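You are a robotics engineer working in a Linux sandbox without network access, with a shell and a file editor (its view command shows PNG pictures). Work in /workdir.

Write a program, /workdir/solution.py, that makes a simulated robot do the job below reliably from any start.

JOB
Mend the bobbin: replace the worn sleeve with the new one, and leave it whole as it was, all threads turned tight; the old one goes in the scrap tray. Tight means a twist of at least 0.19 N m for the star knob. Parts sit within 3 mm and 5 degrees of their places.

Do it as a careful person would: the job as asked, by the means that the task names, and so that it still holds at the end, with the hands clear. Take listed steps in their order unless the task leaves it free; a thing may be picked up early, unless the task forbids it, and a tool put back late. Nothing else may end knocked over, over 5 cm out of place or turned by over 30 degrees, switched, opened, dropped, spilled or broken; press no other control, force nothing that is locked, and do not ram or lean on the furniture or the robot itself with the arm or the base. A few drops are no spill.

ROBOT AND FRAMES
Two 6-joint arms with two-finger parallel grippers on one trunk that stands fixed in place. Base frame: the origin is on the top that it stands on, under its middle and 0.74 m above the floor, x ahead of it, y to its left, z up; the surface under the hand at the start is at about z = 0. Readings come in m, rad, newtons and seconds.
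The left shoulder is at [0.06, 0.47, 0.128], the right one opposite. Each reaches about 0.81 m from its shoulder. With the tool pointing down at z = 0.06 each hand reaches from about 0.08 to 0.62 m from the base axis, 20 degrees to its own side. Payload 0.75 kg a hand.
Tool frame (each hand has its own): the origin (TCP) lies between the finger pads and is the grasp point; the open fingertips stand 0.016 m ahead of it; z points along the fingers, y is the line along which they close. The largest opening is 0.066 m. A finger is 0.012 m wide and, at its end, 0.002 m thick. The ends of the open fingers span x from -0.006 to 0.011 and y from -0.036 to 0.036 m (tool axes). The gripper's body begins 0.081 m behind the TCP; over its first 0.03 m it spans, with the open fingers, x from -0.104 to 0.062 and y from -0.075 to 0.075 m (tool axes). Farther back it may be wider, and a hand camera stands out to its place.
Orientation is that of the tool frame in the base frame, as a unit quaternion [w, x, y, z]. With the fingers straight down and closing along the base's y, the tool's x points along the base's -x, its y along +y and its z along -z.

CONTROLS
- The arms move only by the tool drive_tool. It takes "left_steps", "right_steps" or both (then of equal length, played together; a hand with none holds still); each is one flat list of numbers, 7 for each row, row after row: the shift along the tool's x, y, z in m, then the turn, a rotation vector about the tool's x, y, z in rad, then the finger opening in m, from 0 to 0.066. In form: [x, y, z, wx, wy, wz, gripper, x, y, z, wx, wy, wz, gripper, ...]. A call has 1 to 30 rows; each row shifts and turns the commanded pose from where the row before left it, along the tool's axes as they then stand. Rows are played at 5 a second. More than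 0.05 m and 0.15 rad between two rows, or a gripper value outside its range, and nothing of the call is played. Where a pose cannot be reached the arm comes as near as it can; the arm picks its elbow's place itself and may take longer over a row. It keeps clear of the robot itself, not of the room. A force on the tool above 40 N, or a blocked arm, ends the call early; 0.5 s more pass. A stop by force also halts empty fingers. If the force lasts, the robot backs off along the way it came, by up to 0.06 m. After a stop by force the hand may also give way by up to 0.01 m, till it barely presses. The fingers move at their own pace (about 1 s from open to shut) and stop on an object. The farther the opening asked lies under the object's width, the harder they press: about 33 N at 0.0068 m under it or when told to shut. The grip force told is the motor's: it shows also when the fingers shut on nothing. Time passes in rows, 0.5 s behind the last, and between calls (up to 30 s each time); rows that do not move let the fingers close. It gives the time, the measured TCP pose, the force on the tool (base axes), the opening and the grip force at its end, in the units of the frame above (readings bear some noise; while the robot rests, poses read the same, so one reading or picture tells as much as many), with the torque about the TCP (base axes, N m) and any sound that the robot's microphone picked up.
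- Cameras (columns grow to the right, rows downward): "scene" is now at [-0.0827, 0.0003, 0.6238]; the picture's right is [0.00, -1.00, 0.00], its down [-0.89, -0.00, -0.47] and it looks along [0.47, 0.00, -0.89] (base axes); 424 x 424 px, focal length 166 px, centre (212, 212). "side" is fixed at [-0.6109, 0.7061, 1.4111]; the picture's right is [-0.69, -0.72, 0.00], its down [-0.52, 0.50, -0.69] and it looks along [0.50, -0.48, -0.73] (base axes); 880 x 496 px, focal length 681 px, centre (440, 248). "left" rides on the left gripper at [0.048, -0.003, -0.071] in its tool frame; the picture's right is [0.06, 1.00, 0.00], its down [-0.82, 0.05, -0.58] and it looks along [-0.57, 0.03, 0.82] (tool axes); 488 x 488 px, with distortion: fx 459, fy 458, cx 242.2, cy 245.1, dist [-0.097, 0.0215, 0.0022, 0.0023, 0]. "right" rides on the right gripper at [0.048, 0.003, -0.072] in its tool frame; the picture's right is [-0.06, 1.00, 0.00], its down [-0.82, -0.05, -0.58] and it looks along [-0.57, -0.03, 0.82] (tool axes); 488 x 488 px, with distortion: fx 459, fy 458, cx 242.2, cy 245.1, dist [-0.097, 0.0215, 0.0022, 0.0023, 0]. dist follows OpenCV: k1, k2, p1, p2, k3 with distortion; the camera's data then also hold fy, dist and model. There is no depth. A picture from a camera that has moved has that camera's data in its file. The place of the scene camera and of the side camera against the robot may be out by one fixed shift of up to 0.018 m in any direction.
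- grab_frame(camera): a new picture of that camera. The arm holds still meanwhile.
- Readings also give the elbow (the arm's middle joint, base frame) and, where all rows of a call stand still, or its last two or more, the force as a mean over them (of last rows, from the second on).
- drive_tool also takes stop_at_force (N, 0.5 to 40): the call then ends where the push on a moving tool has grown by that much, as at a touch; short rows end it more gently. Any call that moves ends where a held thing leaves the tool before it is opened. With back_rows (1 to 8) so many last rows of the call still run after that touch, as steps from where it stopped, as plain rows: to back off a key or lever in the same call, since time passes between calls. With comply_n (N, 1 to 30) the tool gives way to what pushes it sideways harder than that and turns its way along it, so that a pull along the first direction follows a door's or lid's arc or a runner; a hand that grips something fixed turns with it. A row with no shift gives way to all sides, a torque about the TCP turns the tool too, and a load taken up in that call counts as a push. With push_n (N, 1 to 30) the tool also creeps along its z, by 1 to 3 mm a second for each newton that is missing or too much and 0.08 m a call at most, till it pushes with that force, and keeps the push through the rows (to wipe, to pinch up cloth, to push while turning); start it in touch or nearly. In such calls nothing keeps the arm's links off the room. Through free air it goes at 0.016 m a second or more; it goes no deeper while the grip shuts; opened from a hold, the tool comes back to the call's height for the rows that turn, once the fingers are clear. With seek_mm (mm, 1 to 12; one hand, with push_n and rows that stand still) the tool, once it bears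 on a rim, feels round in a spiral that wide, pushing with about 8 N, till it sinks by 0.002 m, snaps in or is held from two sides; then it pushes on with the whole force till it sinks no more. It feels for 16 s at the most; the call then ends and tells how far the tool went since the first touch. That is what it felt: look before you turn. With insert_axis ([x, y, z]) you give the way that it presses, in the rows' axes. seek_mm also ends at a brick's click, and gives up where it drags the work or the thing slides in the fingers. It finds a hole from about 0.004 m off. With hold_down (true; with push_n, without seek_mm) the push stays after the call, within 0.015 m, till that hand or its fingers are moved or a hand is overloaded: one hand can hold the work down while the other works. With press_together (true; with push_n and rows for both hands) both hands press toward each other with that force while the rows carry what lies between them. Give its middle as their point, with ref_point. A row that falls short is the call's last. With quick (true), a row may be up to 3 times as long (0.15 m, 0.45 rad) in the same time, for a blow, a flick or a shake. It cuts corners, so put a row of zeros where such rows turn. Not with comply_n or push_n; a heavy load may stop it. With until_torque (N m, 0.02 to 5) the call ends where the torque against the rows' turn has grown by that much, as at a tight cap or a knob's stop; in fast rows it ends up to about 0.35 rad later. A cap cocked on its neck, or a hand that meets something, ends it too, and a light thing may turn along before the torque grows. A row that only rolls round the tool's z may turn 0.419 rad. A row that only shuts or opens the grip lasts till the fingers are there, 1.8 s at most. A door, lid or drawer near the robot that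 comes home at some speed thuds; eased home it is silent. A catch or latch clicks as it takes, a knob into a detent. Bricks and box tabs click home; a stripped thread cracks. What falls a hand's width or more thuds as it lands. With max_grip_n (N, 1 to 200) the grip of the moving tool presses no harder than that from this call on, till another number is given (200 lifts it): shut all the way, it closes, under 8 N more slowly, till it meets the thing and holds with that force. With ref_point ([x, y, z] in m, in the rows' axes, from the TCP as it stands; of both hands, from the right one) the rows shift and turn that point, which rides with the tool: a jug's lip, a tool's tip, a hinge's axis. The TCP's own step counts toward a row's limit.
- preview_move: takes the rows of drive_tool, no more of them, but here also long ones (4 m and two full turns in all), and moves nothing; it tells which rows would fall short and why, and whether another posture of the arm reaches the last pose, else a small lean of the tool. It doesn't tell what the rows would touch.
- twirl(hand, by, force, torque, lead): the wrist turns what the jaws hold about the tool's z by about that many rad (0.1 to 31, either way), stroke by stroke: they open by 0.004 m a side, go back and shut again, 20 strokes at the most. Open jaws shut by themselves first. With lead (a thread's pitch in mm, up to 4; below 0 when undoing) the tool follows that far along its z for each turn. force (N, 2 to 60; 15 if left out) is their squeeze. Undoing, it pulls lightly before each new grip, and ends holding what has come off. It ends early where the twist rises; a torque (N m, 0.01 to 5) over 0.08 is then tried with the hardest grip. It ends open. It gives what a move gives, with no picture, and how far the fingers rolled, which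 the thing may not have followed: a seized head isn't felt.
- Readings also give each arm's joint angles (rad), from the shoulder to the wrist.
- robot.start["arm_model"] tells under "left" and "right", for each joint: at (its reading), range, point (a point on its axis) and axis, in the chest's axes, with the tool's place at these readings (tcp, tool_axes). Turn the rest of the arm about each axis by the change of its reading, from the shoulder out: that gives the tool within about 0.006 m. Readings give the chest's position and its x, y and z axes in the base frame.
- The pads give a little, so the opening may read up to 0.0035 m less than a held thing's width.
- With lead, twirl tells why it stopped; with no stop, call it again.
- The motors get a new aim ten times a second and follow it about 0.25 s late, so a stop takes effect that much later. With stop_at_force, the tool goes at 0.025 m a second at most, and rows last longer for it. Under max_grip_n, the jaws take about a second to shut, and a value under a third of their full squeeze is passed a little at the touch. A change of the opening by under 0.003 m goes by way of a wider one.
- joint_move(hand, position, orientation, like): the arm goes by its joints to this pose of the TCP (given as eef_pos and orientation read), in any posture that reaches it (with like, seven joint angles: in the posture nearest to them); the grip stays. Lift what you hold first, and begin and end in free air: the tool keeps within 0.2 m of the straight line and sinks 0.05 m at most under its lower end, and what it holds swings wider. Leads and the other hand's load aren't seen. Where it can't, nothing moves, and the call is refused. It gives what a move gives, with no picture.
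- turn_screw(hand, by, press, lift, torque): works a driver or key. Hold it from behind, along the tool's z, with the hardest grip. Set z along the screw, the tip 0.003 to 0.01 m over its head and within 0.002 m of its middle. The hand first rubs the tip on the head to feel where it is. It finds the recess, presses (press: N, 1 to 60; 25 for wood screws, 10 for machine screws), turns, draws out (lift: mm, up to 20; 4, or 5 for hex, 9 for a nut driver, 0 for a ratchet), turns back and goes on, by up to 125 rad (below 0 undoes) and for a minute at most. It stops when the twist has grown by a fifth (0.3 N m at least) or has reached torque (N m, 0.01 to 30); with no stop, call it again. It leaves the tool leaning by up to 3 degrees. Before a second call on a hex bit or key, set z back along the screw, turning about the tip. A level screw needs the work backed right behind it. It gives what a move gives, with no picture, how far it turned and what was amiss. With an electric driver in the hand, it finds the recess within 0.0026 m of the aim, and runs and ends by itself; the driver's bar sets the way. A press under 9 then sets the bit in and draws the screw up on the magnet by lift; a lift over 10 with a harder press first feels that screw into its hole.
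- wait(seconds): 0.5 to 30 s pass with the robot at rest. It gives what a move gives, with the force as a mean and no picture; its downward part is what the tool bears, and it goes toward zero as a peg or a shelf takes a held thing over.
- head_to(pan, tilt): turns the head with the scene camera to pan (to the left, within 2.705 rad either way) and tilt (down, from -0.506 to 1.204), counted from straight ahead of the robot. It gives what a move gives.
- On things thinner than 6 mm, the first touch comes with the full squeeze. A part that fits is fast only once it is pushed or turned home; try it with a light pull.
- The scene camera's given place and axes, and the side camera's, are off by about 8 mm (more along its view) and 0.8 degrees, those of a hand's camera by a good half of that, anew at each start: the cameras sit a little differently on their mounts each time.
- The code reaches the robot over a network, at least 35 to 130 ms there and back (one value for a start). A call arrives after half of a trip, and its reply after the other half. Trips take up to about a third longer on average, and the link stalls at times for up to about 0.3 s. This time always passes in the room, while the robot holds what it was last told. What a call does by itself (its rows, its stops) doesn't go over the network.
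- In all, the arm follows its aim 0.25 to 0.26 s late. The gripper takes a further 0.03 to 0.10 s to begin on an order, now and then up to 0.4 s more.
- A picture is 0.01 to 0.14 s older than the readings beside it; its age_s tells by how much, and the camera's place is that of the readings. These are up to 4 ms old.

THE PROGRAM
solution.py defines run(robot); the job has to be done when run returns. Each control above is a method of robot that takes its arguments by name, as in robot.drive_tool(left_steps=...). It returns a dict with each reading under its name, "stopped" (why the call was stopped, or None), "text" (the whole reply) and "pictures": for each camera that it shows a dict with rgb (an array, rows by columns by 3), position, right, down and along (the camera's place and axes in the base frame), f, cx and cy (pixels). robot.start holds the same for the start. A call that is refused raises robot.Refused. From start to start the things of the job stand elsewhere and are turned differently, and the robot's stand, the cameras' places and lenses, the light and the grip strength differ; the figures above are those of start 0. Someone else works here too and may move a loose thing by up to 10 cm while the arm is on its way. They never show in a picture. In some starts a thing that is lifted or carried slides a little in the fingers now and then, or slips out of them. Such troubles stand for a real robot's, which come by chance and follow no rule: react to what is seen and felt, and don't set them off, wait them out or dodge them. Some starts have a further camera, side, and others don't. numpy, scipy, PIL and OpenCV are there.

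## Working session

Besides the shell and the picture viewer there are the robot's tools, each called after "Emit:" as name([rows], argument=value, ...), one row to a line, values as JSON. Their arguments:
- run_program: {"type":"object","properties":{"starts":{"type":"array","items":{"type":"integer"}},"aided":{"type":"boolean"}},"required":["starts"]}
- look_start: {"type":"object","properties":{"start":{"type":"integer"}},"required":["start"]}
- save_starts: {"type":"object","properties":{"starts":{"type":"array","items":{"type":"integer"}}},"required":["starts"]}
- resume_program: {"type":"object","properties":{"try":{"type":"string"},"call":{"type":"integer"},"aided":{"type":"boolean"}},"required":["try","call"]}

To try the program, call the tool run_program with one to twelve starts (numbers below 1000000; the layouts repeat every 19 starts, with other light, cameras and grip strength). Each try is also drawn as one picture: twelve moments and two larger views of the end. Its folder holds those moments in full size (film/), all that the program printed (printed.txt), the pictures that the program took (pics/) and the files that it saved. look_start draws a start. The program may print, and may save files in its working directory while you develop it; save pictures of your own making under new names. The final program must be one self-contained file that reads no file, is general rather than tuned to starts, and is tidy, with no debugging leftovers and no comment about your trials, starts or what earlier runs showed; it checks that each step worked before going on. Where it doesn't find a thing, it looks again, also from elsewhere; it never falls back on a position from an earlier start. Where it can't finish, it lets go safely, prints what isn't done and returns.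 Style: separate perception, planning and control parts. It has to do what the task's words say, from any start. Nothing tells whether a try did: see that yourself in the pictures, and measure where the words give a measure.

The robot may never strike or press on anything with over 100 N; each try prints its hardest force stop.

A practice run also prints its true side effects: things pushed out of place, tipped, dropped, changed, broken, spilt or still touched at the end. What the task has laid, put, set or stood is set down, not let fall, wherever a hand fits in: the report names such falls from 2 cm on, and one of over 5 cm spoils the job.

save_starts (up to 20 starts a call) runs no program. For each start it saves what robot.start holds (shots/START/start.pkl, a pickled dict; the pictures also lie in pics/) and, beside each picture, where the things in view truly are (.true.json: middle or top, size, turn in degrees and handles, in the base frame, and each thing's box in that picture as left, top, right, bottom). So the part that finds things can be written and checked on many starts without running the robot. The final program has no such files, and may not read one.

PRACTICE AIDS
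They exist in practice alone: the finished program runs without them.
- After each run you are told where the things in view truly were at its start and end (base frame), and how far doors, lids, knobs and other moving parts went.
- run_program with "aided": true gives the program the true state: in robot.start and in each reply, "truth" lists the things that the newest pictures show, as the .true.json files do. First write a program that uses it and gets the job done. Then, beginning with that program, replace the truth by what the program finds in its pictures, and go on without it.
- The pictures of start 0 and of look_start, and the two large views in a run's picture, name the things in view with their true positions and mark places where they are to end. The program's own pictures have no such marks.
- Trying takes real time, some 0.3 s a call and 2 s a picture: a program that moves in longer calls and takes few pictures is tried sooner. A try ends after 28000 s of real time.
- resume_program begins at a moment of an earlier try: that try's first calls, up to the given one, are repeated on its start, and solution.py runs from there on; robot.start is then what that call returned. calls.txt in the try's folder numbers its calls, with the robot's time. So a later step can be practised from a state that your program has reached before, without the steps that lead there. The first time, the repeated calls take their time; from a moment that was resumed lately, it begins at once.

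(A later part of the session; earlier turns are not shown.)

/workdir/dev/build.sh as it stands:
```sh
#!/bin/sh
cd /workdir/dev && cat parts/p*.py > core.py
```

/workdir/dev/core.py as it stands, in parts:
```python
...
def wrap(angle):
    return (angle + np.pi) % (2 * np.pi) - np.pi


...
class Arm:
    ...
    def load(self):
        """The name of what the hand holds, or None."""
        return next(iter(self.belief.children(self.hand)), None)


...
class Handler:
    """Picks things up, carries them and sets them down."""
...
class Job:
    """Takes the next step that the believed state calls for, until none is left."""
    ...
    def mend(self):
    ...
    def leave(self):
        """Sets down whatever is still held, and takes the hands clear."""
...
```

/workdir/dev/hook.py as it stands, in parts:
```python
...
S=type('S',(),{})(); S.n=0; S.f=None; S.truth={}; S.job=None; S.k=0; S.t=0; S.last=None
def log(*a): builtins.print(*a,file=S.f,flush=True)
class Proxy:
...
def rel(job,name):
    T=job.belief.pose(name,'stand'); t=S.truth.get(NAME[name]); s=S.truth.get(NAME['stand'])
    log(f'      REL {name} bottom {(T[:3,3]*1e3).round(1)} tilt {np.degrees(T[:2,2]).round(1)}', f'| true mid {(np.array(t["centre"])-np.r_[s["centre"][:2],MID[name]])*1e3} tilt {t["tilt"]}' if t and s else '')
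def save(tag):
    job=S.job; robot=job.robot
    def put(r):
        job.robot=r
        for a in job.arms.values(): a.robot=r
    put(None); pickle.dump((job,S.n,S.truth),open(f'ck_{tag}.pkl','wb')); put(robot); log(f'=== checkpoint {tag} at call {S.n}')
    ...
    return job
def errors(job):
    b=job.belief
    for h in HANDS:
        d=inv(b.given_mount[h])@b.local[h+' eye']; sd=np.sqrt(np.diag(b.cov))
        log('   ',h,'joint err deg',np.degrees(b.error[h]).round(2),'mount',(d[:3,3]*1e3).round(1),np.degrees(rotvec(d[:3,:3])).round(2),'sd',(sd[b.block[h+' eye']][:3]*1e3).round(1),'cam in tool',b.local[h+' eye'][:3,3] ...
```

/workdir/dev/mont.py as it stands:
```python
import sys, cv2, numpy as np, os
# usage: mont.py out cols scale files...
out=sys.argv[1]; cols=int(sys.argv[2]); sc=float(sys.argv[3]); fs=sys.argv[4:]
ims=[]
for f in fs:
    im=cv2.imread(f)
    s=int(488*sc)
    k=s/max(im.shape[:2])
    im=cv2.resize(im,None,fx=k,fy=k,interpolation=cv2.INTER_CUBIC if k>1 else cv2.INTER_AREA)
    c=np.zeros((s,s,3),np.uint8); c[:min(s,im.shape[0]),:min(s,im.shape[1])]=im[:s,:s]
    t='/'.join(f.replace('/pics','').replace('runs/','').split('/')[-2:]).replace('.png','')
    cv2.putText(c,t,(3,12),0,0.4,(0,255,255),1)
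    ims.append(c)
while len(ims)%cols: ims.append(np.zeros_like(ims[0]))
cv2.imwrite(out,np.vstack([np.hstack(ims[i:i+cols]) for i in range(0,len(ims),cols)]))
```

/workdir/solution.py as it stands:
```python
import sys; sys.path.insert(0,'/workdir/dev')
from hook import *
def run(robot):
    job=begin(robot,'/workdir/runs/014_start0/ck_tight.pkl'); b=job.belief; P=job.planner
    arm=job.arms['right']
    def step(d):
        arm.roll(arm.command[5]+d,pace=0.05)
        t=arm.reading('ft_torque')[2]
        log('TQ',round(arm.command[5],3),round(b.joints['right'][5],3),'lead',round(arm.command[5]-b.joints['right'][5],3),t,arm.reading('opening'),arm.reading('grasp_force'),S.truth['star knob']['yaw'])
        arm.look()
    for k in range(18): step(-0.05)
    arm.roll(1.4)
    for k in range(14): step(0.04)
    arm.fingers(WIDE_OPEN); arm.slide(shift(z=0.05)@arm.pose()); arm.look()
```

```bash
cd /workdir; python3 - <<'EOF'
s=open('dev/hook.py').read()
a=s.index('def save(tag):'); z=s.index('def errors(job):')
new='''def put_robot(job,r):
    job.robot=r; job.scout.robot=r
    for a in job.arms.values(): a.robot=r
def save(tag):
    job=S.job; robot=job.robot
    put_robot(job,None); pickle.dump((job,S.n,S.truth),open(f'ck_{tag}.pkl','wb')); put_robot(job,robot); log(f'=== checkpoint {tag} at call {S.n} t={S.t}')
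def begin(robot,resume=None):
    S.f=open('log.txt','w'); S.n=0; S.k=0; S.truth={}; S.step=0; robot=Proxy(robot)
    if resume:
        job,S.n,S.truth=pickle.load(open(resume,'rb')); put_robot(job,robot)
    else:
        pickle.dump(robot.start,open('start_copy.pkl','wb'))
        for t in robot.start.get('truth') or []:
            if 'centre' in t: S.truth[t['name']]=t
        job=Job(robot)
    S.job=job
    return job
def _print(*a):
    builtins.print(f'[call {S.n} t={S.t}]',*a); log('!!!',*a)
core.print=_print
_undone=Job.undone
def undone(self):
    out=[]
    for title,step in _undone(self):
        def go(title=title,step=step):
            S.step+=1; tag=f'{S.step:02d}_{title.replace(" ","_")}'; save(tag); t0=time.process_time()
            builtins.print(f'  step {tag} call {S.n} t={S.t}')
            try: step()
            except Trouble: log(traceback.format_exc()); raise
            finally: log(f'=== end {tag} cpu {time.process_time()-t0:.1f}')
        out.append((title,go))
    return out
Job.undone=undone
def traced(cls,name,fmt=None):
    fn=getattr(cls,name)
    def w(self,*a,**k):
        t0=time.process_time()
        txt=' '.join(x.hand if isinstance(x,Arm) else str(x[:3,3].round(3)) if isinstance(x,np.ndarray) and x.shape==(4,4) else str(x) if isinstance(x,(str,int,float,tuple)) else '' for x in a)
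        log(f'--> {name} {txt}')
        r=fn(self,*a,**k)
        if isinstance(r,(bool,float,np.floating,np.bool_)): log(f'<-- {name} = {r}')
        return r
    setattr(cls,name,w)
for n in 'study_bobbin spot identify inspect fell_back find'.split(): traced(Scout,n)
for n in 'take draw_off carry set_down set_aside fetch line_up lower_to leave_on_bobbin'.split(): traced(Handler,n)
for n in 'reach grip release tighten'.split(): traced(Turner,n)
for n in 'travel park'.split(): traced(Arm,n)
traced(Job,'recover')
_watch=Handler.watch
def watch(self,arm):
    _watch(self,arm)
    if S.truth: rel(S.job,arm.load())
Handler.watch=watch
def finish(job):
    job.mend(); job.leave(); left=[t for t,_ in job.undone()]; errors(job); _print('END',left or 'done')
'''
open('dev/hook.py','w').write(s[:a]+new+s[z:])
open('dev/wrap.py','w').write('''import sys; sys.path.insert(0,'/workdir/dev')
from hook import *
def run(robot):
    finish(begin(robot))
''')
EOF
dev/build.sh; cp dev/wrap.py solution.py; export OMP_NUM_THREADS=1 OPENBLAS_NUM_THREADS=1; python3 -c "import solution"; python3 -m pyflakes dev/core.py; df -h /workdir | tail -1; du -sh runs
```

```text
/dev/vda        252G  1.9G   80G   3% /
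349M	runs
python3.13: No module named pyflakes
```

Emit:
run_program(starts=[0], aided=true)

```text
start 0: the program ran to its end; ended at 568 s after 297 calls; force stops 0; side effects: none; picture: runs/016_start0/film.png
truly, at the start (base frame, m): new sleeve middle [0.248, -0.271, 0.044], turned -35.0 degrees; star knob middle [0.215, -0.03, 0.135], turned -90.0 degrees; worn sleeve middle [0.215, -0.03, 0.074], turned -90.0 degrees; drum scrap top [0.215, 0.2, 0.004], turned -87.0 degrees; bobbin stand middle [0.215, -0.03, 0.067], turned -90.0 degrees; scrap tray middle [0.215, 0.2, 0.018], turned -87.0 degrees; leaflet middle [0.548, -0.406, 0.133], turned -87.0 degrees
truly, at the end (base frame, m): new sleeve middle [0.215, -0.03, 0.074], turned -109.0 degrees; star knob middle [0.215, -0.03, 0.135], turned 112.0 degrees; worn sleeve middle [0.216, 0.199, 0.048], turned -126.0 degrees; drum scrap top [0.215, 0.2, 0.004], turned -87.0 degrees; leaflet middle [0.548, -0.406, 0.133], turned -87.0 degrees; scrap tray middle [0.215, 0.2, 0.018], turned -87.0 degrees
  step 01_survey_the_table call 0 t=0
  step 02_unscrew_the_star_knob call 16 t=31.5
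  step 03_put_the_star_knob_aside call 88 t=186.8
  step 04_put_the_worn_sleeve_in_the_tray call 97 t=203.3
  step 05_fit_the_new_sleeve call 145 t=302.4
  step 06_put_the_star_knob_back call 181 t=365.3
  step 07_tighten_the_star_knob call 210 t=411.6
[call 297 t=567.7] END done
```

View /workdir/runs/016_start0/film.png

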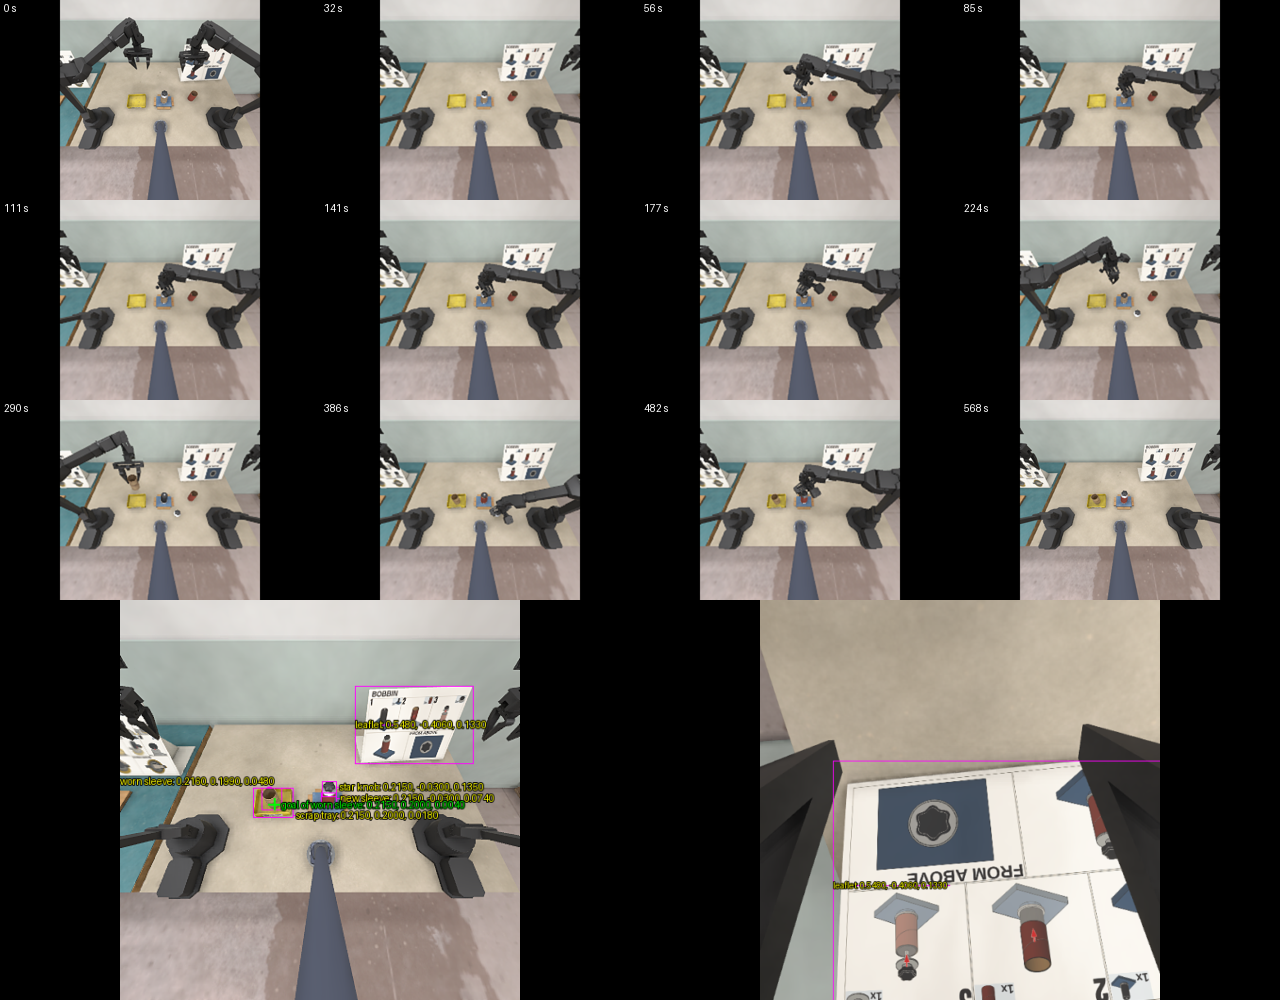

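```bash
cd /workdir; grep -v "lead \[" runs/016_start0/log.txt | grep -E "===|-->|<--|!!!|REL|NOT|>>" | cut -c1-220 | head -220
```

```text
=== checkpoint 01_survey_the_table at call 0 t=0
--> park 
--> travel [0.26  0.47  0.328]
--> park 
--> travel [ 0.26  -0.47   0.328]
--> spot  stand
<-- spot = True
--> spot  tray
<-- spot = True
--> spot  new
<-- spot = True
=== end 01_survey_the_table cpu 1.3
=== checkpoint 02_unscrew_the_star_knob at call 16 t=31.5
--> reach 
--> study_bobbin right
--> park 
--> travel [ 0.216 -0.057  0.215]
--> park 
--> travel [ 0.247 -0.024  0.2  ]
--> park 
--> travel [ 0.196 -0.007  0.2  ]
--> park 
--> travel [ 0.218 -0.028  0.196]
--> grip right 1
<-- grip = 1.8079401337153813
--> release right 1.8079401337153813
<-- release = 0.0013742302227086889
--> grip right 1
<-- grip = 2.4217527765088884
--> release right 2.4217527765088884
<-- release = 0.0012807143650875596
--> grip right 1
<-- grip = 2.4442850402713483
--> release right 2.4442850402713483
<-- release = 0.0013722329692941598
--> grip right 1
<-- grip = 2.4370577006043415
--> release right 2.4370577006043415
<-- release = 0.001386146740509811
--> grip right 1
<-- grip = 2.442906573432228
--> release right 2.442906573432228
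<-- release = 0.0011628316200591876
--> grip right 1
<-- grip = 2.442251413254829
--> release right 2.442251413254829
<-- release = 0.0013469052939726334
--> grip right 1
<-- grip = 2.4469501946307433
--> release right 2.4469501946307433
<-- release = 0.001406618078789279
--> grip right 1
<-- grip = 2.4497143646354846
--> release right 2.4497143646354846
<-- release = 8.920099341955257e-05
--> grip right -1
<-- grip = -1.7565862141489537
--> draw_off right
      REL knob bottom [ -0.5   0.1 147.3] tilt [ 1. -0.] | true mid [ -1.   0. 147.] tilt 1
=== end 02_unscrew_the_star_knob cpu 4.1
=== checkpoint 03_put_the_star_knob_aside at call 88 t=186.8
--> set_aside right 
--> carry right [ 0.112 -0.134  0.   ] (0.05, 0)
--> draw_off right
--> park 
--> travel [ 0.111 -0.134  0.077]
--> set_down right [ 0.112 -0.134  0.   ]
=== end 03_put_the_star_knob_aside cpu 1.1
=== checkpoint 04_put_the_worn_sleeve_in_the_tray at call 97 t=203.3
--> fetch worn tray 0.004 (0.05, 0)
--> study_bobbin left
--> park 
--> travel [ 0.26  -0.47   0.328]
--> travel [0.209 0.    0.215]
--> park 
--> travel [ 0.188 -0.036  0.2  ]
--> park 
--> travel [ 0.245 -0.018  0.2  ]
--> take left worn [0.   0.   0.07]
--> park 
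--> travel [ 0.218 -0.029  0.175]
--> draw_off left
      REL worn bottom [-0.   0.  46.2] tilt [ 0.1 -0.1] | true mid [ 0.  0. 47.] tilt 0
      REL worn bottom [-0.1  0.1 62.6] tilt [ 0.2 -0.1] | true mid [ 0.  0. 63.] tilt 1
      REL worn bottom [-0.1  0.1 80.2] tilt [ 0.3 -0.2] | true mid [ 0.  0. 81.] tilt 1
      REL worn bottom [-0.1  0.  98.4] tilt [0.9 0.1] | true mid [ 0.  0. 99.] tilt 1
      REL worn bottom [ -0.3  -0.2 118.6] tilt [0.9 0. ] | true mid [  0.   0. 119.] tilt 1
      REL worn bottom [ -0.    0.6 143.1] tilt [ 0.3 -0.2] | true mid [  0.   0. 144.] tilt 0
--> carry left [0.22  0.207 0.004] (0.05, 0) ('tray',)
--> draw_off left
--> park 
--> travel [0.219 0.207 0.122]
--> set_down left [0.215 0.202 0.004]
=== end 04_put_the_worn_sleeve_in_the_tray cpu 5.8
=== checkpoint 05_fit_the_new_sleeve at call 145 t=302.4
--> fetch new stand 0 (0.155, 0.03)
--> study_bobbin right
--> take right new [0.   0.   0.07]
--> park 
--> travel [0.26  0.47  0.328]
--> travel [ 0.254 -0.277  0.145]
--> carry right [ 0.218 -0.029 -0.   ] (0.155, 0.03) 
--> draw_off right
--> park 
--> travel [ 0.218 -0.029  0.223]
--> line_up right (0.14100000000000001, 0.124)
      REL new bottom [ -1.8  -1.9 151.8] tilt [0.5 0.9] | true mid [  2.  -3. 151.] tilt 4
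      REL new bottom [  0.4  -0.2 141.2] tilt [-0.  0.] | true mid [  3.  -2. 140.] tilt 4
      REL new bottom [  4.6  -1.6 124.3] tilt [ 0.9 -0.9] | true mid [  4.  -2. 125.] tilt 4
--> lower_to right 0.108 0.006
      REL new bottom [  3.6  -0.4 109. ] tilt [-2.8  0.9] | true mid [  0.   0. 109.] tilt 1
--> lower_to right 0.085 0.006
      REL new bottom [-0.1 -0.  86.4] tilt [0.6 0.3] | true mid [ 0.  0. 87.] tilt 1
--> lower_to right 0.06 0.006
      REL new bottom [ 0.  -0.  59.5] tilt [-0.   0.2] | true mid [ 0.  0. 60.] tilt 0
--> lower_to right 0.04 0.006
      REL new bottom [ 0.  -0.  40.7] tilt [0.1 0.1] | true mid [ 0.  0. 42.] tilt 0
--> lower_to right 0.027 0.006
      REL new bottom [ 0.  0. 29.] tilt [0.1 0. ] | true mid [ 0.  0. 30.] tilt 0
--> leave_on_bobbin right
=== end 05_fit_the_new_sleeve cpu 4.7
=== checkpoint 06_put_the_star_knob_back at call 181 t=365.3
--> fetch knob stand 0 (0.155, 0.128)
--> study_bobbin right
--> take right knob [0.    0.    0.027]
--> park 
--> travel [ 0.112 -0.134  0.102]
--> carry right [ 0.218 -0.029  0.   ] (0.155, 0.128) 
--> draw_off right
--> park 
--> travel [ 0.217 -0.029  0.182]
--> line_up right (0.14500000000000002, 0.138)
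      REL knob bottom [  0.2  -1.5 150.4] tilt [-0.5  0.3] | true mid [ -1.  -1. 149.] tilt 2
      REL knob bottom [  0.   -0.7 144.6] tilt [-0.3  0.3] | true mid [ -1.   0. 144.] tilt 2
      REL knob bottom [ -0.4   0.3 137.6] tilt [-0.3  0. ] | true mid [ -1.   0. 137.] tilt 2
--> lower_to right 0.125 0.0055
      REL knob bottom [  0.4  -0.1 128.9] tilt [0.9 0.1] | true mid [  0.   0. 128.] tilt 0
--> leave_on_bobbin right
=== end 06_put_the_star_knob_back cpu 3.8
=== checkpoint 07_tighten_the_star_knob at call 210 t=411.6
--> reach 
--> study_bobbin right
--> park 
--> travel [ 0.218 -0.029  0.206]
--> grip right -1
<-- grip = -2.019404402002001
--> tighten right
<-- tighten = False
--> release right -2.019404402002001
<-- release = -0.0010696412016063805
--> grip right -1
<-- grip = -2.4637655829082807
--> tighten right
<-- tighten = False
--> release right -2.4637655829082807
<-- release = -0.0014720458966467065
--> grip right -1
<-- grip = -2.4404635215373434
--> tighten right
<-- tighten = False
--> release right -2.4404635215373434
<-- release = -0.0010537992676790675
--> grip right -1
<-- grip = -2.452392145350896
--> tighten right
<-- tighten = False
--> release right -2.452392145350896
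<-- release = -0.0015253996039746032
--> grip right -1
<-- grip = -2.454316914171562
--> tighten right
<-- tighten = False
--> release right -2.454316914171562
<-- release = -0.0012345939347838397
--> grip right -1
<-- grip = -2.4437903791108755
--> tighten right
<-- tighten = False
--> release right -2.4437903791108755
<-- release = -0.0012058396009171218
--> grip right -1
<-- grip = -2.4457566135617808
--> tighten right
<-- tighten = False
--> release right -2.4457566135617808
<-- release = -0.0013230554975185854
--> grip right -1
<-- grip = -2.4418023930741195
--> tighten right
<-- tighten = True
--> release right -2.4418023930741195
<-- release = -0.0004881382340692769
=== end 07_tighten_the_star_knob cpu 2.6
--> park 
--> park 
--> travel [ 0.26  -0.47   0.328]
!!! END done
```

```bash
cd /workdir; awk '/checkpoint 05/,/checkpoint 06/' runs/016_start0/log.txt | grep -v "lead \[" | cut -c1-260 | head -120; ls runs/016_start0/fit | grep jpg | awk -F_ '$1>=145 && $1<=181' | tr '\n' ' '
```

```text
=== checkpoint 05_fit_the_new_sleeve at call 145 t=302.4
--> fetch new stand 0 (0.155, 0.03)
--> study_bobbin right
--> take right new [0.   0.   0.07]
--> park 
--> travel [0.26  0.47  0.328]
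[146] t=310.5 left rows 30 sum [ -22.2  225.4 -202. ] roll 0.02 g 0.066  -> [0.2829, 0.4307, 0.3032] j7 0.15 F [1.3, -0.5, -4.9] T [-0.1, -0.17, 0.02] op 0.0661 0.0 
[147] t=312.9 left rows 9 sum [ 21.6  38.3 -26.2] roll -0.03 g 0.066  -> [0.261, 0.4699, 0.3303] j7 0.031 F [1.2, -0.3, -5.6] T [-0.06, -0.22, -0.04] op 0.0661 0.0 
--> travel [ 0.254 -0.277  0.145]
[148] t=318.7 right rows 26 sum [-107.8  212.   166.7] roll -0.69 g 0.066  -> [0.2573, -0.2765, 0.1414] j7 0.117 F [-0.2, -1.9, 1.8] T [-0.11, 0.05, 0.0] op 0.0655 0.1 
   fit right 149 new 0.64 n=144 each [0.64] |u| 1.6 [-4.8  5.7 -0.8][-0.1 -0.2 -0.2] 0.06s
   fit right 149 new 0.64 n=144 each [0.64] |u| 0.9 [-4.8  5.6 -0.8][-0.1 -0.2 -0.1] 0.06s
      new: [ 0.2488 -0.2717  0.0438] tilt 0.03 yaw 0  | true [0.248, -0.271, 0.044] tilt 0 yaw -35.0
[150] t=320.5 right rows 5 sum [-11.1   9.4  23.9] roll 0.00 g 0.066  -> [0.2506, -0.2726, 0.1162] j7 0.138 F [1.2, 0.3, 2.8] T [-0.22, 0.1, 0.04] op 0.0655 0.1 
   fit right 151 new 0.68 n=144 each [0.68] |u| 0.6 [ 0.2  0.4 -0.1][-0. -0. -0.] 0.05s
   fit right 151 new 0.69 n=144 each [0.69] |u| 0.1 [ 0.2  0.4 -0.1][-0. -0. -0.] 0.07s
      new: [ 0.2487 -0.2714  0.0438] tilt 0.03 yaw -0  | true [0.248, -0.271, 0.044] tilt 0 yaw -35.0
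[152] t=322.1 right rows 4 sum [-5.5  0.4  9. ] roll -0.01 g 0.066  -> [0.2501, -0.2722, 0.106] j7 0.134 F [-0.1, 0.4, 3.6] T [-0.14, 0.2, -0.03] op 0.0655 0.1 
[153] t=323.9 right rows 6 sum [-18.8   2.3  31.2] roll -0.00 g 0.066  -> [0.2494, -0.2723, 0.0686] j7 0.131 F [0.9, 0.3, 3.1] T [-0.14, 0.21, -0.03] op 0.0655 0.1 
   fit right 154 new 0.71 n=123 each [0.71] |u| 0.4 [0.2 0.2 0.1][-0. -0. -0.] 0.05s
   fit right 154 new 0.71 n=123 each [0.71] |u| 0.1 [0.2 0.2 0.1][-0.  0. -0.] 0.07s
      new: [ 0.249  -0.2712  0.0438] tilt 0.03 yaw -0  | true [0.248, -0.271, 0.044] tilt 0 yaw -35.0
[155] t=326.7 right rows 3 sum [0. 0. 0.] roll 0.00 g 0.0 {'max_grip_n': 7} -> [0.2495, -0.2721, 0.0679] j7 0.127 F [-0.2, -0.1, 5.0] T [0.13, -0.12, 0.01] op 0.0534 6.5 
   fit right 156 new 0.66 n=113 each [0.66] |u| 0.6 [-0.7  0.1 -0.1][ 0.  -0.1  0. ] 0.06s
   fit right 156 new 0.66 n=113 each [0.66] |u| 0.4 [-0.8  0.1 -0.1][ 0. -0.  0.] 0.06s
      new: [ 0.2486 -0.2706  0.0435] tilt 0.07 yaw 0 | in right: [-35.6   0.2  58.3] ax [ 0.519 -0.002 -0.855] | true [0.247, -0.271, 0.044] tilt 0 yaw -35.0
[157] t=328.7 right rows 6 sum [ 15.7  -2.  -33.1] roll 0.00 g 0.0  -> [0.2498, -0.2724, 0.0964] j7 0.133 F [0.9, 1.1, -5.2] T [0.22, -0.12, -0.06] op 0.0534 7.2 
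   fit right 158 new 0.73 n=113 each [0.73] |u| 0.2 [-0.1  0.1  0. ][0.1 0.  0. ] 0.06s
   fit right 158 new 0.73 n=113 each [0.73] |u| 0.0 [-0.1  0.1  0. ][0.1 0.  0. ] 0.07s
      new: [ 0.2485 -0.2713  0.0719] tilt 0.21 yaw 0 | in right: [-35.6   0.3  58.3] ax [ 0.519 -0.004 -0.855] | true [0.247, -0.271, 0.072] tilt 0 yaw -34.0
--> carry right [ 0.218 -0.029 -0.   ] (0.155, 0.03) 
--> draw_off right
--> park 
--> travel [ 0.218 -0.029  0.223]
[159] t=336.8 right rows 30 sum [  44.1  114.7 -152.3] roll 0.61 g 0.0  -> [0.2425, -0.1379, 0.2495] j7 0.99 F [-1.6, -4.5, -1.8] T [-0.21, 0.04, 0.07] op 0.0521 5.1 
[160] t=342.2 right rows 24 sum [37.6 91.6 41.3] roll 0.50 g 0.0  -> [0.2125, -0.0302, 0.2163] j7 1.6 F [7.1, 12.0, 3.5] T [-0.13, 0.2, 0.14] op 0.0521 5.1 
--> line_up right (0.14100000000000001, 0.124)
   fit right 161 new 0.43 n=113 each [0.43] |u| 0.7 [ 0.5 -0.  -0.3][-0.2 -0.2  0. ] 0.11s
   fit right 161 new 0.49 n=108 each [0.49] |u| 0.6 [0.6 0.1 0.1][-1.4  1.3 -0. ] 0.11s
      new: [ 0.2164 -0.0305  0.1957] tilt 0.97 yaw -70 | in right: [-36.   -0.   58.3] ax [ 0.521  0.001 -0.854] | true [0.217, -0.033, 0.195] tilt 4 yaw -107.0
   fit right 161 stand 0.70 n=84 each [0.7] |u| 0.3 [-0.5 -0.6 -0.1][-0.1  0.1 -0. ] 0.05s
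      stand: [ 0.2182 -0.029   0.0664] tilt 0.12 yaw 1  | true [0.215, -0.03, 0.067] tilt 0 yaw -90.0
      REL new bottom [ -1.8  -1.9 151.8] tilt [0.5 0.9] | true mid [  2.  -3. 151.] tilt 4
[162] t=344.0 right rows 4 sum [-7.5  2.5  8.5] roll -0.01 g 0.0  -> [0.2137, -0.0292, 0.2055] j7 1.569 F [6.0, 11.5, 1.9] T [-0.16, 0.22, 0.11] op 0.0521 5.1 
   fit right 163 new 0.44 n=112 each [0.44] |u| 0.3 [ 0.  -0.  -0.1][-0.1  0.   0. ] 0.10s
   fit right 163 new 0.50 n=109 each [0.5] |u| 0.9 [0.1 0.1 0. ][-1.9  1.2  0. ] 0.11s
      new: [ 0.2184 -0.0295  0.1853] tilt 0.10 yaw -70 | in right: [-36.1  -0.1  58.4] ax [ 0.519  0.002 -0.855] | true [0.218, -0.032, 0.184] tilt 4 yaw -107.0
   fit right 163 stand 0.72 n=84 each [0.72] |u| 0.5 [-0.  -0.2  0.1][ 0.  0. -0.] 0.04s
      stand: [ 0.2181 -0.0291  0.0665] tilt 0.12 yaw 1  | true [0.215, -0.03, 0.067] tilt 0 yaw -90.0
      REL new bottom [  0.4  -0.2 141.2] tilt [-0.  0.] | true mid [  3.  -2. 140.] tilt 4
[164] t=345.7 right rows 4 sum [-11.6   1.8  22.2] roll 0.01 g 0.0  -> [0.2141, -0.0301, 0.187] j7 1.532 F [1.9, 2.4, 1.5] T [-0.2, 0.06, 0.12] op 0.0521 5.2 
[165] t=346.9 right rows 3 sum [ 4.4  0.4 -2.5] roll -0.00 g 0.0  -> [0.2132, -0.0295, 0.1913] j7 1.543 F [-4.8, -7.9, -4.0] T [0.14, -0.18, -0.12] op 0.0521 5.2 
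[166] t=348.1 right rows 3 sum [-4.  -0.4  5.1] roll 0.00 g 0.0  -> [0.2138, -0.0296, 0.1901] j7 1.545 F [0.9, 1.1, 1.6] T [-0.15, 0.2, 0.08] op 0.0519 4.8 
   fit right 167 new 0.42 n=113 each [0.42] |u| 0.1 [-0.1 -0.   0.1][-0.  0.  0.] 0.10s
   fit right 167 new 0.51 n=108 each [0.51] |u| 1.2 [ 2.8  2.9 -1.6][-0.6  1.1  0. ] 0.11s
      new: [ 0.2231 -0.0315  0.1683] tilt 1.21 yaw -70 | in right: [-40.3   0.3  57.7] ax [ 0.5   -0.002 -0.866] | true [0.219, -0.032, 0.169] tilt 4 yaw -107.0
   fit right 167 stand 0.64 n=87 each [0.64] |u| 0.5 [0.  0.1 0. ][ 0.  -0.1 -0.2] 0.04s
      stand: [ 0.2177 -0.0291  0.0665] tilt 0.13 yaw 0  | true [0.215, -0.03, 0.067] tilt 0 yaw -90.0
      REL new bottom [  4.6  -1.6 124.3] tilt [ 0.9 -0.9] | true mid [  4.  -2. 125.] tilt 4
[168] t=349.6 right rows 3 sum [6.6 1.5 0.4] roll 0.00 g 0.0  -> [0.2083, -0.0265, 0.1894] j7 1.564 F [-2.9, -6.6, -1.0] T [-0.14, 0.21, 0.11] op 0.0519 5.3 
--> lower_to right 0.108 0.006
[169] t=351.6 right rows 7 sum [-9.  -1.6 16.1] roll 0.00 g 0.0  -> [0.2084, -0.0267, 0.1743] j7 1.543 F [0.6, 0.3, 3.1] T [-0.21, 0.06, 0.1] op 0.0519 4.7 
   fit right 170 new 0.60 n=74 each [0.6] |u| 1.2 [0.3 0.5 0.8][ 0.8 -0.7  0. ] 0.09s
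   fit right 170 new 0.61 n=80 each [0.61] |u| 0.4 [1.6 2.6 0.7][ 2.3 -1.6  0.1] 0.10s
      new: [ 0.2188 -0.0288  0.153 ] tilt 3.07 yaw -69 | in right: [-42.5   1.2  55.7] ax [ 0.54  -0.014 -0.842] | true [0.215, -0.03, 0.153] tilt 1 yaw -107.0
   fit right 170 stand 0.52 n=83 each [0.52] |u| 0.5 [-0.   0.2  0.1][-0.  -0.  -0.1] 0.04s
      stand: [ 0.2175 -0.029   0.0665] tilt 0.13 yaw 0  | true [0.215, -0.03, 0.067] tilt 0 yaw -90.0
      REL new bottom [  3.6  -0.4 109. ] tilt [-2.8  0.9] | true mid [  0.   0. 109.] tilt 1
--> lower_to right 0.085 0.006
[171] t=354.2 right rows 8 sum [-12.2   1.2  19.7] roll 0.01 g 0.0  -> [0.2093, -0.0267, 0.1519] j7 1.487 F [0.2, -0.2, 3.0] T [-0.04, -0.12, 0.04] op 0.0519 4.3 
   fit right 172 new 0.72 n=59 each [0.72] |u| 0.6 [0.5 0.4 0.3][ 0.5 -0.5 -0. ] 0.04s
   fit right 172 new 0.75 n=59 each [0.75] |u| 0.3 [1.8 2.  0.2][ 1.6 -1.5  0. ] 0.05s
      new: [ 0.2187 -0.0288  0.1303] tilt 1.06 yaw -70 | in right: [-42.9   1.2  55.1] ax [ 0.55  -0.014 -0.835] | true [0.215, -0.03, 0.131] tilt 1 yaw -107.0
   fit right 172 stand 0.65 n=80 each [0.65] |u| 0.6 [-0.2 -0.1  0.1][ 0.  -0.1  0. ] 0.04s
      stand: [ 0.2174 -0.029   0.0665] tilt 0.13 yaw 0  | true [0.215, -0.03, 0.067] tilt 0 yaw -90.0
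      REL new bottom [-0.1 -0.  86.4] tilt [0.6 0.3] | true mid [ 0.  0. 87.] tilt 1
--> lower_to right 0.06 0.006
[173] t=357.0 right rows 10 sum [-11.4   1.   22.6] roll -0.01 g 0.0  -> [0.2083, -0.0269, 0.1249] j7 1.45 F [1.0, 0.6, 3.0] T [-0.17, 0.15, 0.1] op 0.0518 4.5 
   fit right 174 new 0.69 n=59 each [0.69] |u| 0.5 [0.7 0.6 0.3][ 0.4 -0.3 -0. ] 0.04s
   fit right 174 new 0.73 n=58 each [0.73] |u| 0.4 [2.3 3.1 0.2][ 2.2 -1.5  0. ] 0.05s
      new: [ 0.2175 -0.0288  0.1039] tilt 0.76 yaw -70 | in right: [-41.9   0.3  55.3] ax [ 0.538 -0.004 -0.843] | true [0.215, -0.03, 0.104] tilt 0 yaw -108.0
   fit right 174 stand 0.70 n=101 each [0.7] |u| 1.0 [-0.   0.2  0.5][ 0.  -0.1  0.1] 0.04s
      stand: [ 0.2176 -0.0288  0.0665] tilt 0.13 yaw 0  | true [0.215, -0.03, 0.067] tilt 0 yaw -90.0
      REL new bottom [ 0.  -0.  59.5] tilt [-0.   0.2] | true mid [ 0.  0. 60.] tilt 0
--> lower_to right 0.04 0.006
[175] t=359.4 right rows 8 sum [-11.    1.4  16.6] roll 0.01 g 0.0  -> [0.2077, -0.0269, 0.1065] j7 1.424 F [0.4, -0.5, 2.9] T [-0.2, 0.08, 0.12] op 0.0518 3.7 
   fit right 176 new 0.65 n=58 each [0.65] |u| 0.4 [ 0.3  0.3 -0. ][ 0.2 -0.1 -0. ] 0.04s
   fit right 176 new 0.68 n=59 each [0.68] |u| 0.4 [ 1.3  2.6 -0.1][ 1.8 -0.8  0. ] 0.05s
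      new: [ 0.2179 -0.029   0.0848] tilt 0.52 yaw -70 | in right: [-41.6   0.4  55.3] ax [ 0.533 -0.006 -0.846] | true [0.215, -0.03, 0.086] tilt 0 yaw -108.0
   fit right 176 stand 0.68 n=96 each [0.68] |u| 0.5 [-0.1 -0.2  0.1][-0. -0. -0.] 0.04s
      stand: [ 0.2176 -0.0288  0.0666] tilt 0.13 yaw 0  | true [0.215, -0.03, 0.067] tilt 0 yaw -90.0
      REL new bottom [ 0.  -0.  40.7] tilt [0.1 0.1] | true mid [ 0.  0. 42.] tilt 0
--> lower_to right 0.027 0.006
[177] t=361.5 right rows 6 sum [-6.3  0.6 11.3] roll -0.00 g 0.0  -> [0.2076, -0.0268, 0.0946] j7 1.407 F [0.9, -1.2, 5.6] T [-0.27, 0.08, 0.16] op 0.0516 4.5 
   fit right 178 new 0.65 n=58 each [0.65] |u| 0.5 [0.5 0.5 0.3][ 0.2 -0.2 -0. ] 0.05s
   fit right 178 new 0.66 n=59 each [0.66] |u| 0.3 [1.7 2.5 0.2][ 1.7 -1.   0. ] 0.05s
      new: [ 0.2178 -0.0287  0.0732] tilt 0.15 yaw -70 | in right: [-41.5   0.6  55.1] ax [ 0.53  -0.009 -0.848] | true [0.215, -0.03, 0.074] tilt 0 yaw -109.0
   fit right 178 stand 0.66 n=92 each [0.66] |u| 0.5 [-0.1 -0.1  0.1][-0. -0.  0.] 0.05s
      stand: [ 0.2176 -0.0288  0.0666] tilt 0.13 yaw 0  | true [0.215, -0.03, 0.067] tilt 0 yaw -90.0
      REL new bottom [ 0.  0. 29.] tilt [0.1 0. ] | true mid [ 0.  0. 30.] tilt 0
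--> leave_on_bobbin right
[179] t=363.1 right rows 3 sum [0. 0. 0.] roll 0.00 g 0.066 {'max_grip_n': 25} -> [0.208, -0.027, 0.0922] j7 1.407 F [-1.1, -2.4, 2.3] T [-0.1, 0.18, 0.05] op 0.0656 0.1 
[180] t=365.3 right rows 8 sum [ 29.   -1.  -53.1] roll -0.00 g 0.066  -> [0.209, -0.0266, 0.1377] j7 1.484 F [0.2, 1.2, -4.6] T [0.23, -0.05, -0.1] op 0.0656 0.2 
   fit right 181 stand+new 0.71 n=258 each [0.63, 0.83] |u| 0.8 [ 0.2  0.  -0.2][ 0.1 -0.  -0. ] [0.1 0.3 0.1][-0.   0.1 -0. ] 0.06s
      stand: [ 0.2176 -0.0287  0.0665] tilt 0.12 yaw 0  | true [0.215, -0.03, 0.067] tilt 0 yaw -90.0
      new: [ 0.2177 -0.0288  0.0733] tilt 0.10 yaw -70 | in stand: [ 0.1 -0.  29.3] ax [ 0.001 -0.     1.   ] | true [0.215, -0.03, 0.074] tilt 0 yaw -109.0
   fit right 181 new 0.83 n=96 each [0.83] |u| 0.2 [0. 0. 0.][-0.  0. -0.] 0.04s
   fit right 181 new 0.82 n=96 each [0.82] |u| 0.1 [0. 0. 0.][-0.  0.  0.] 0.05s
      new: [ 0.2178 -0.0288  0.0733] tilt 0.09 yaw -70 | in stand: [ 0.1 -0.  29.3] ax [ 0.001 -0.     1.   ] | true [0.215, -0.03, 0.074] tilt 0 yaw -109.0
=== end 05_fit_the_new_sleeve cpu 4.7
=== checkpoint 06_put_the_star_knob_back at call 181 t=365.3
145_091_tray.jpg 145_092_tray.jpg 149_093_new.jpg 149_094_new.jpg 151_095_new.jpg 151_096_new.jpg 154_097_new.jpg 154_098_new.jpg 156_099_new.jpg 156_100_new.jpg 158_101_new.jpg 158_102_new.jpg 161_103_new.jpg 161_104_new.jpg 161_105_stand.jpg 163_106_new.jpg 163_107_new.jpg 163_108_stand.jpg 167_109_new.jpg 167_110_new.jpg 167_111_stand.jpg 170_112_new.jpg 170_113_new.jpg 170_114_stand.jpg 172_115_new.jpg 172_116_new.jpg 172_117_stand.jpg 174_118_new.jpg 174_119_new.jpg 174_120_stand.jpg 176_121_new.jpg 176_122_new.jpg 176_123_stand.jpg 178_124_new.jpg 178_125_new.jpg 178_126_stand.jpg 181_127_stand+new.jpg 181_128_new.jpg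 181_129_new.jpg 
```

```bash
cd /workdir; R=runs/016_start0/fit; python3 dev/mont.py pics/m.png 3 0.8 $R/158_101_new.jpg $R/161_103_new.jpg $R/161_104_new.jpg $R/167_109_new.jpg $R/167_110_new.jpg $R/170_113_new.jpg
```

```text
(no output)
```

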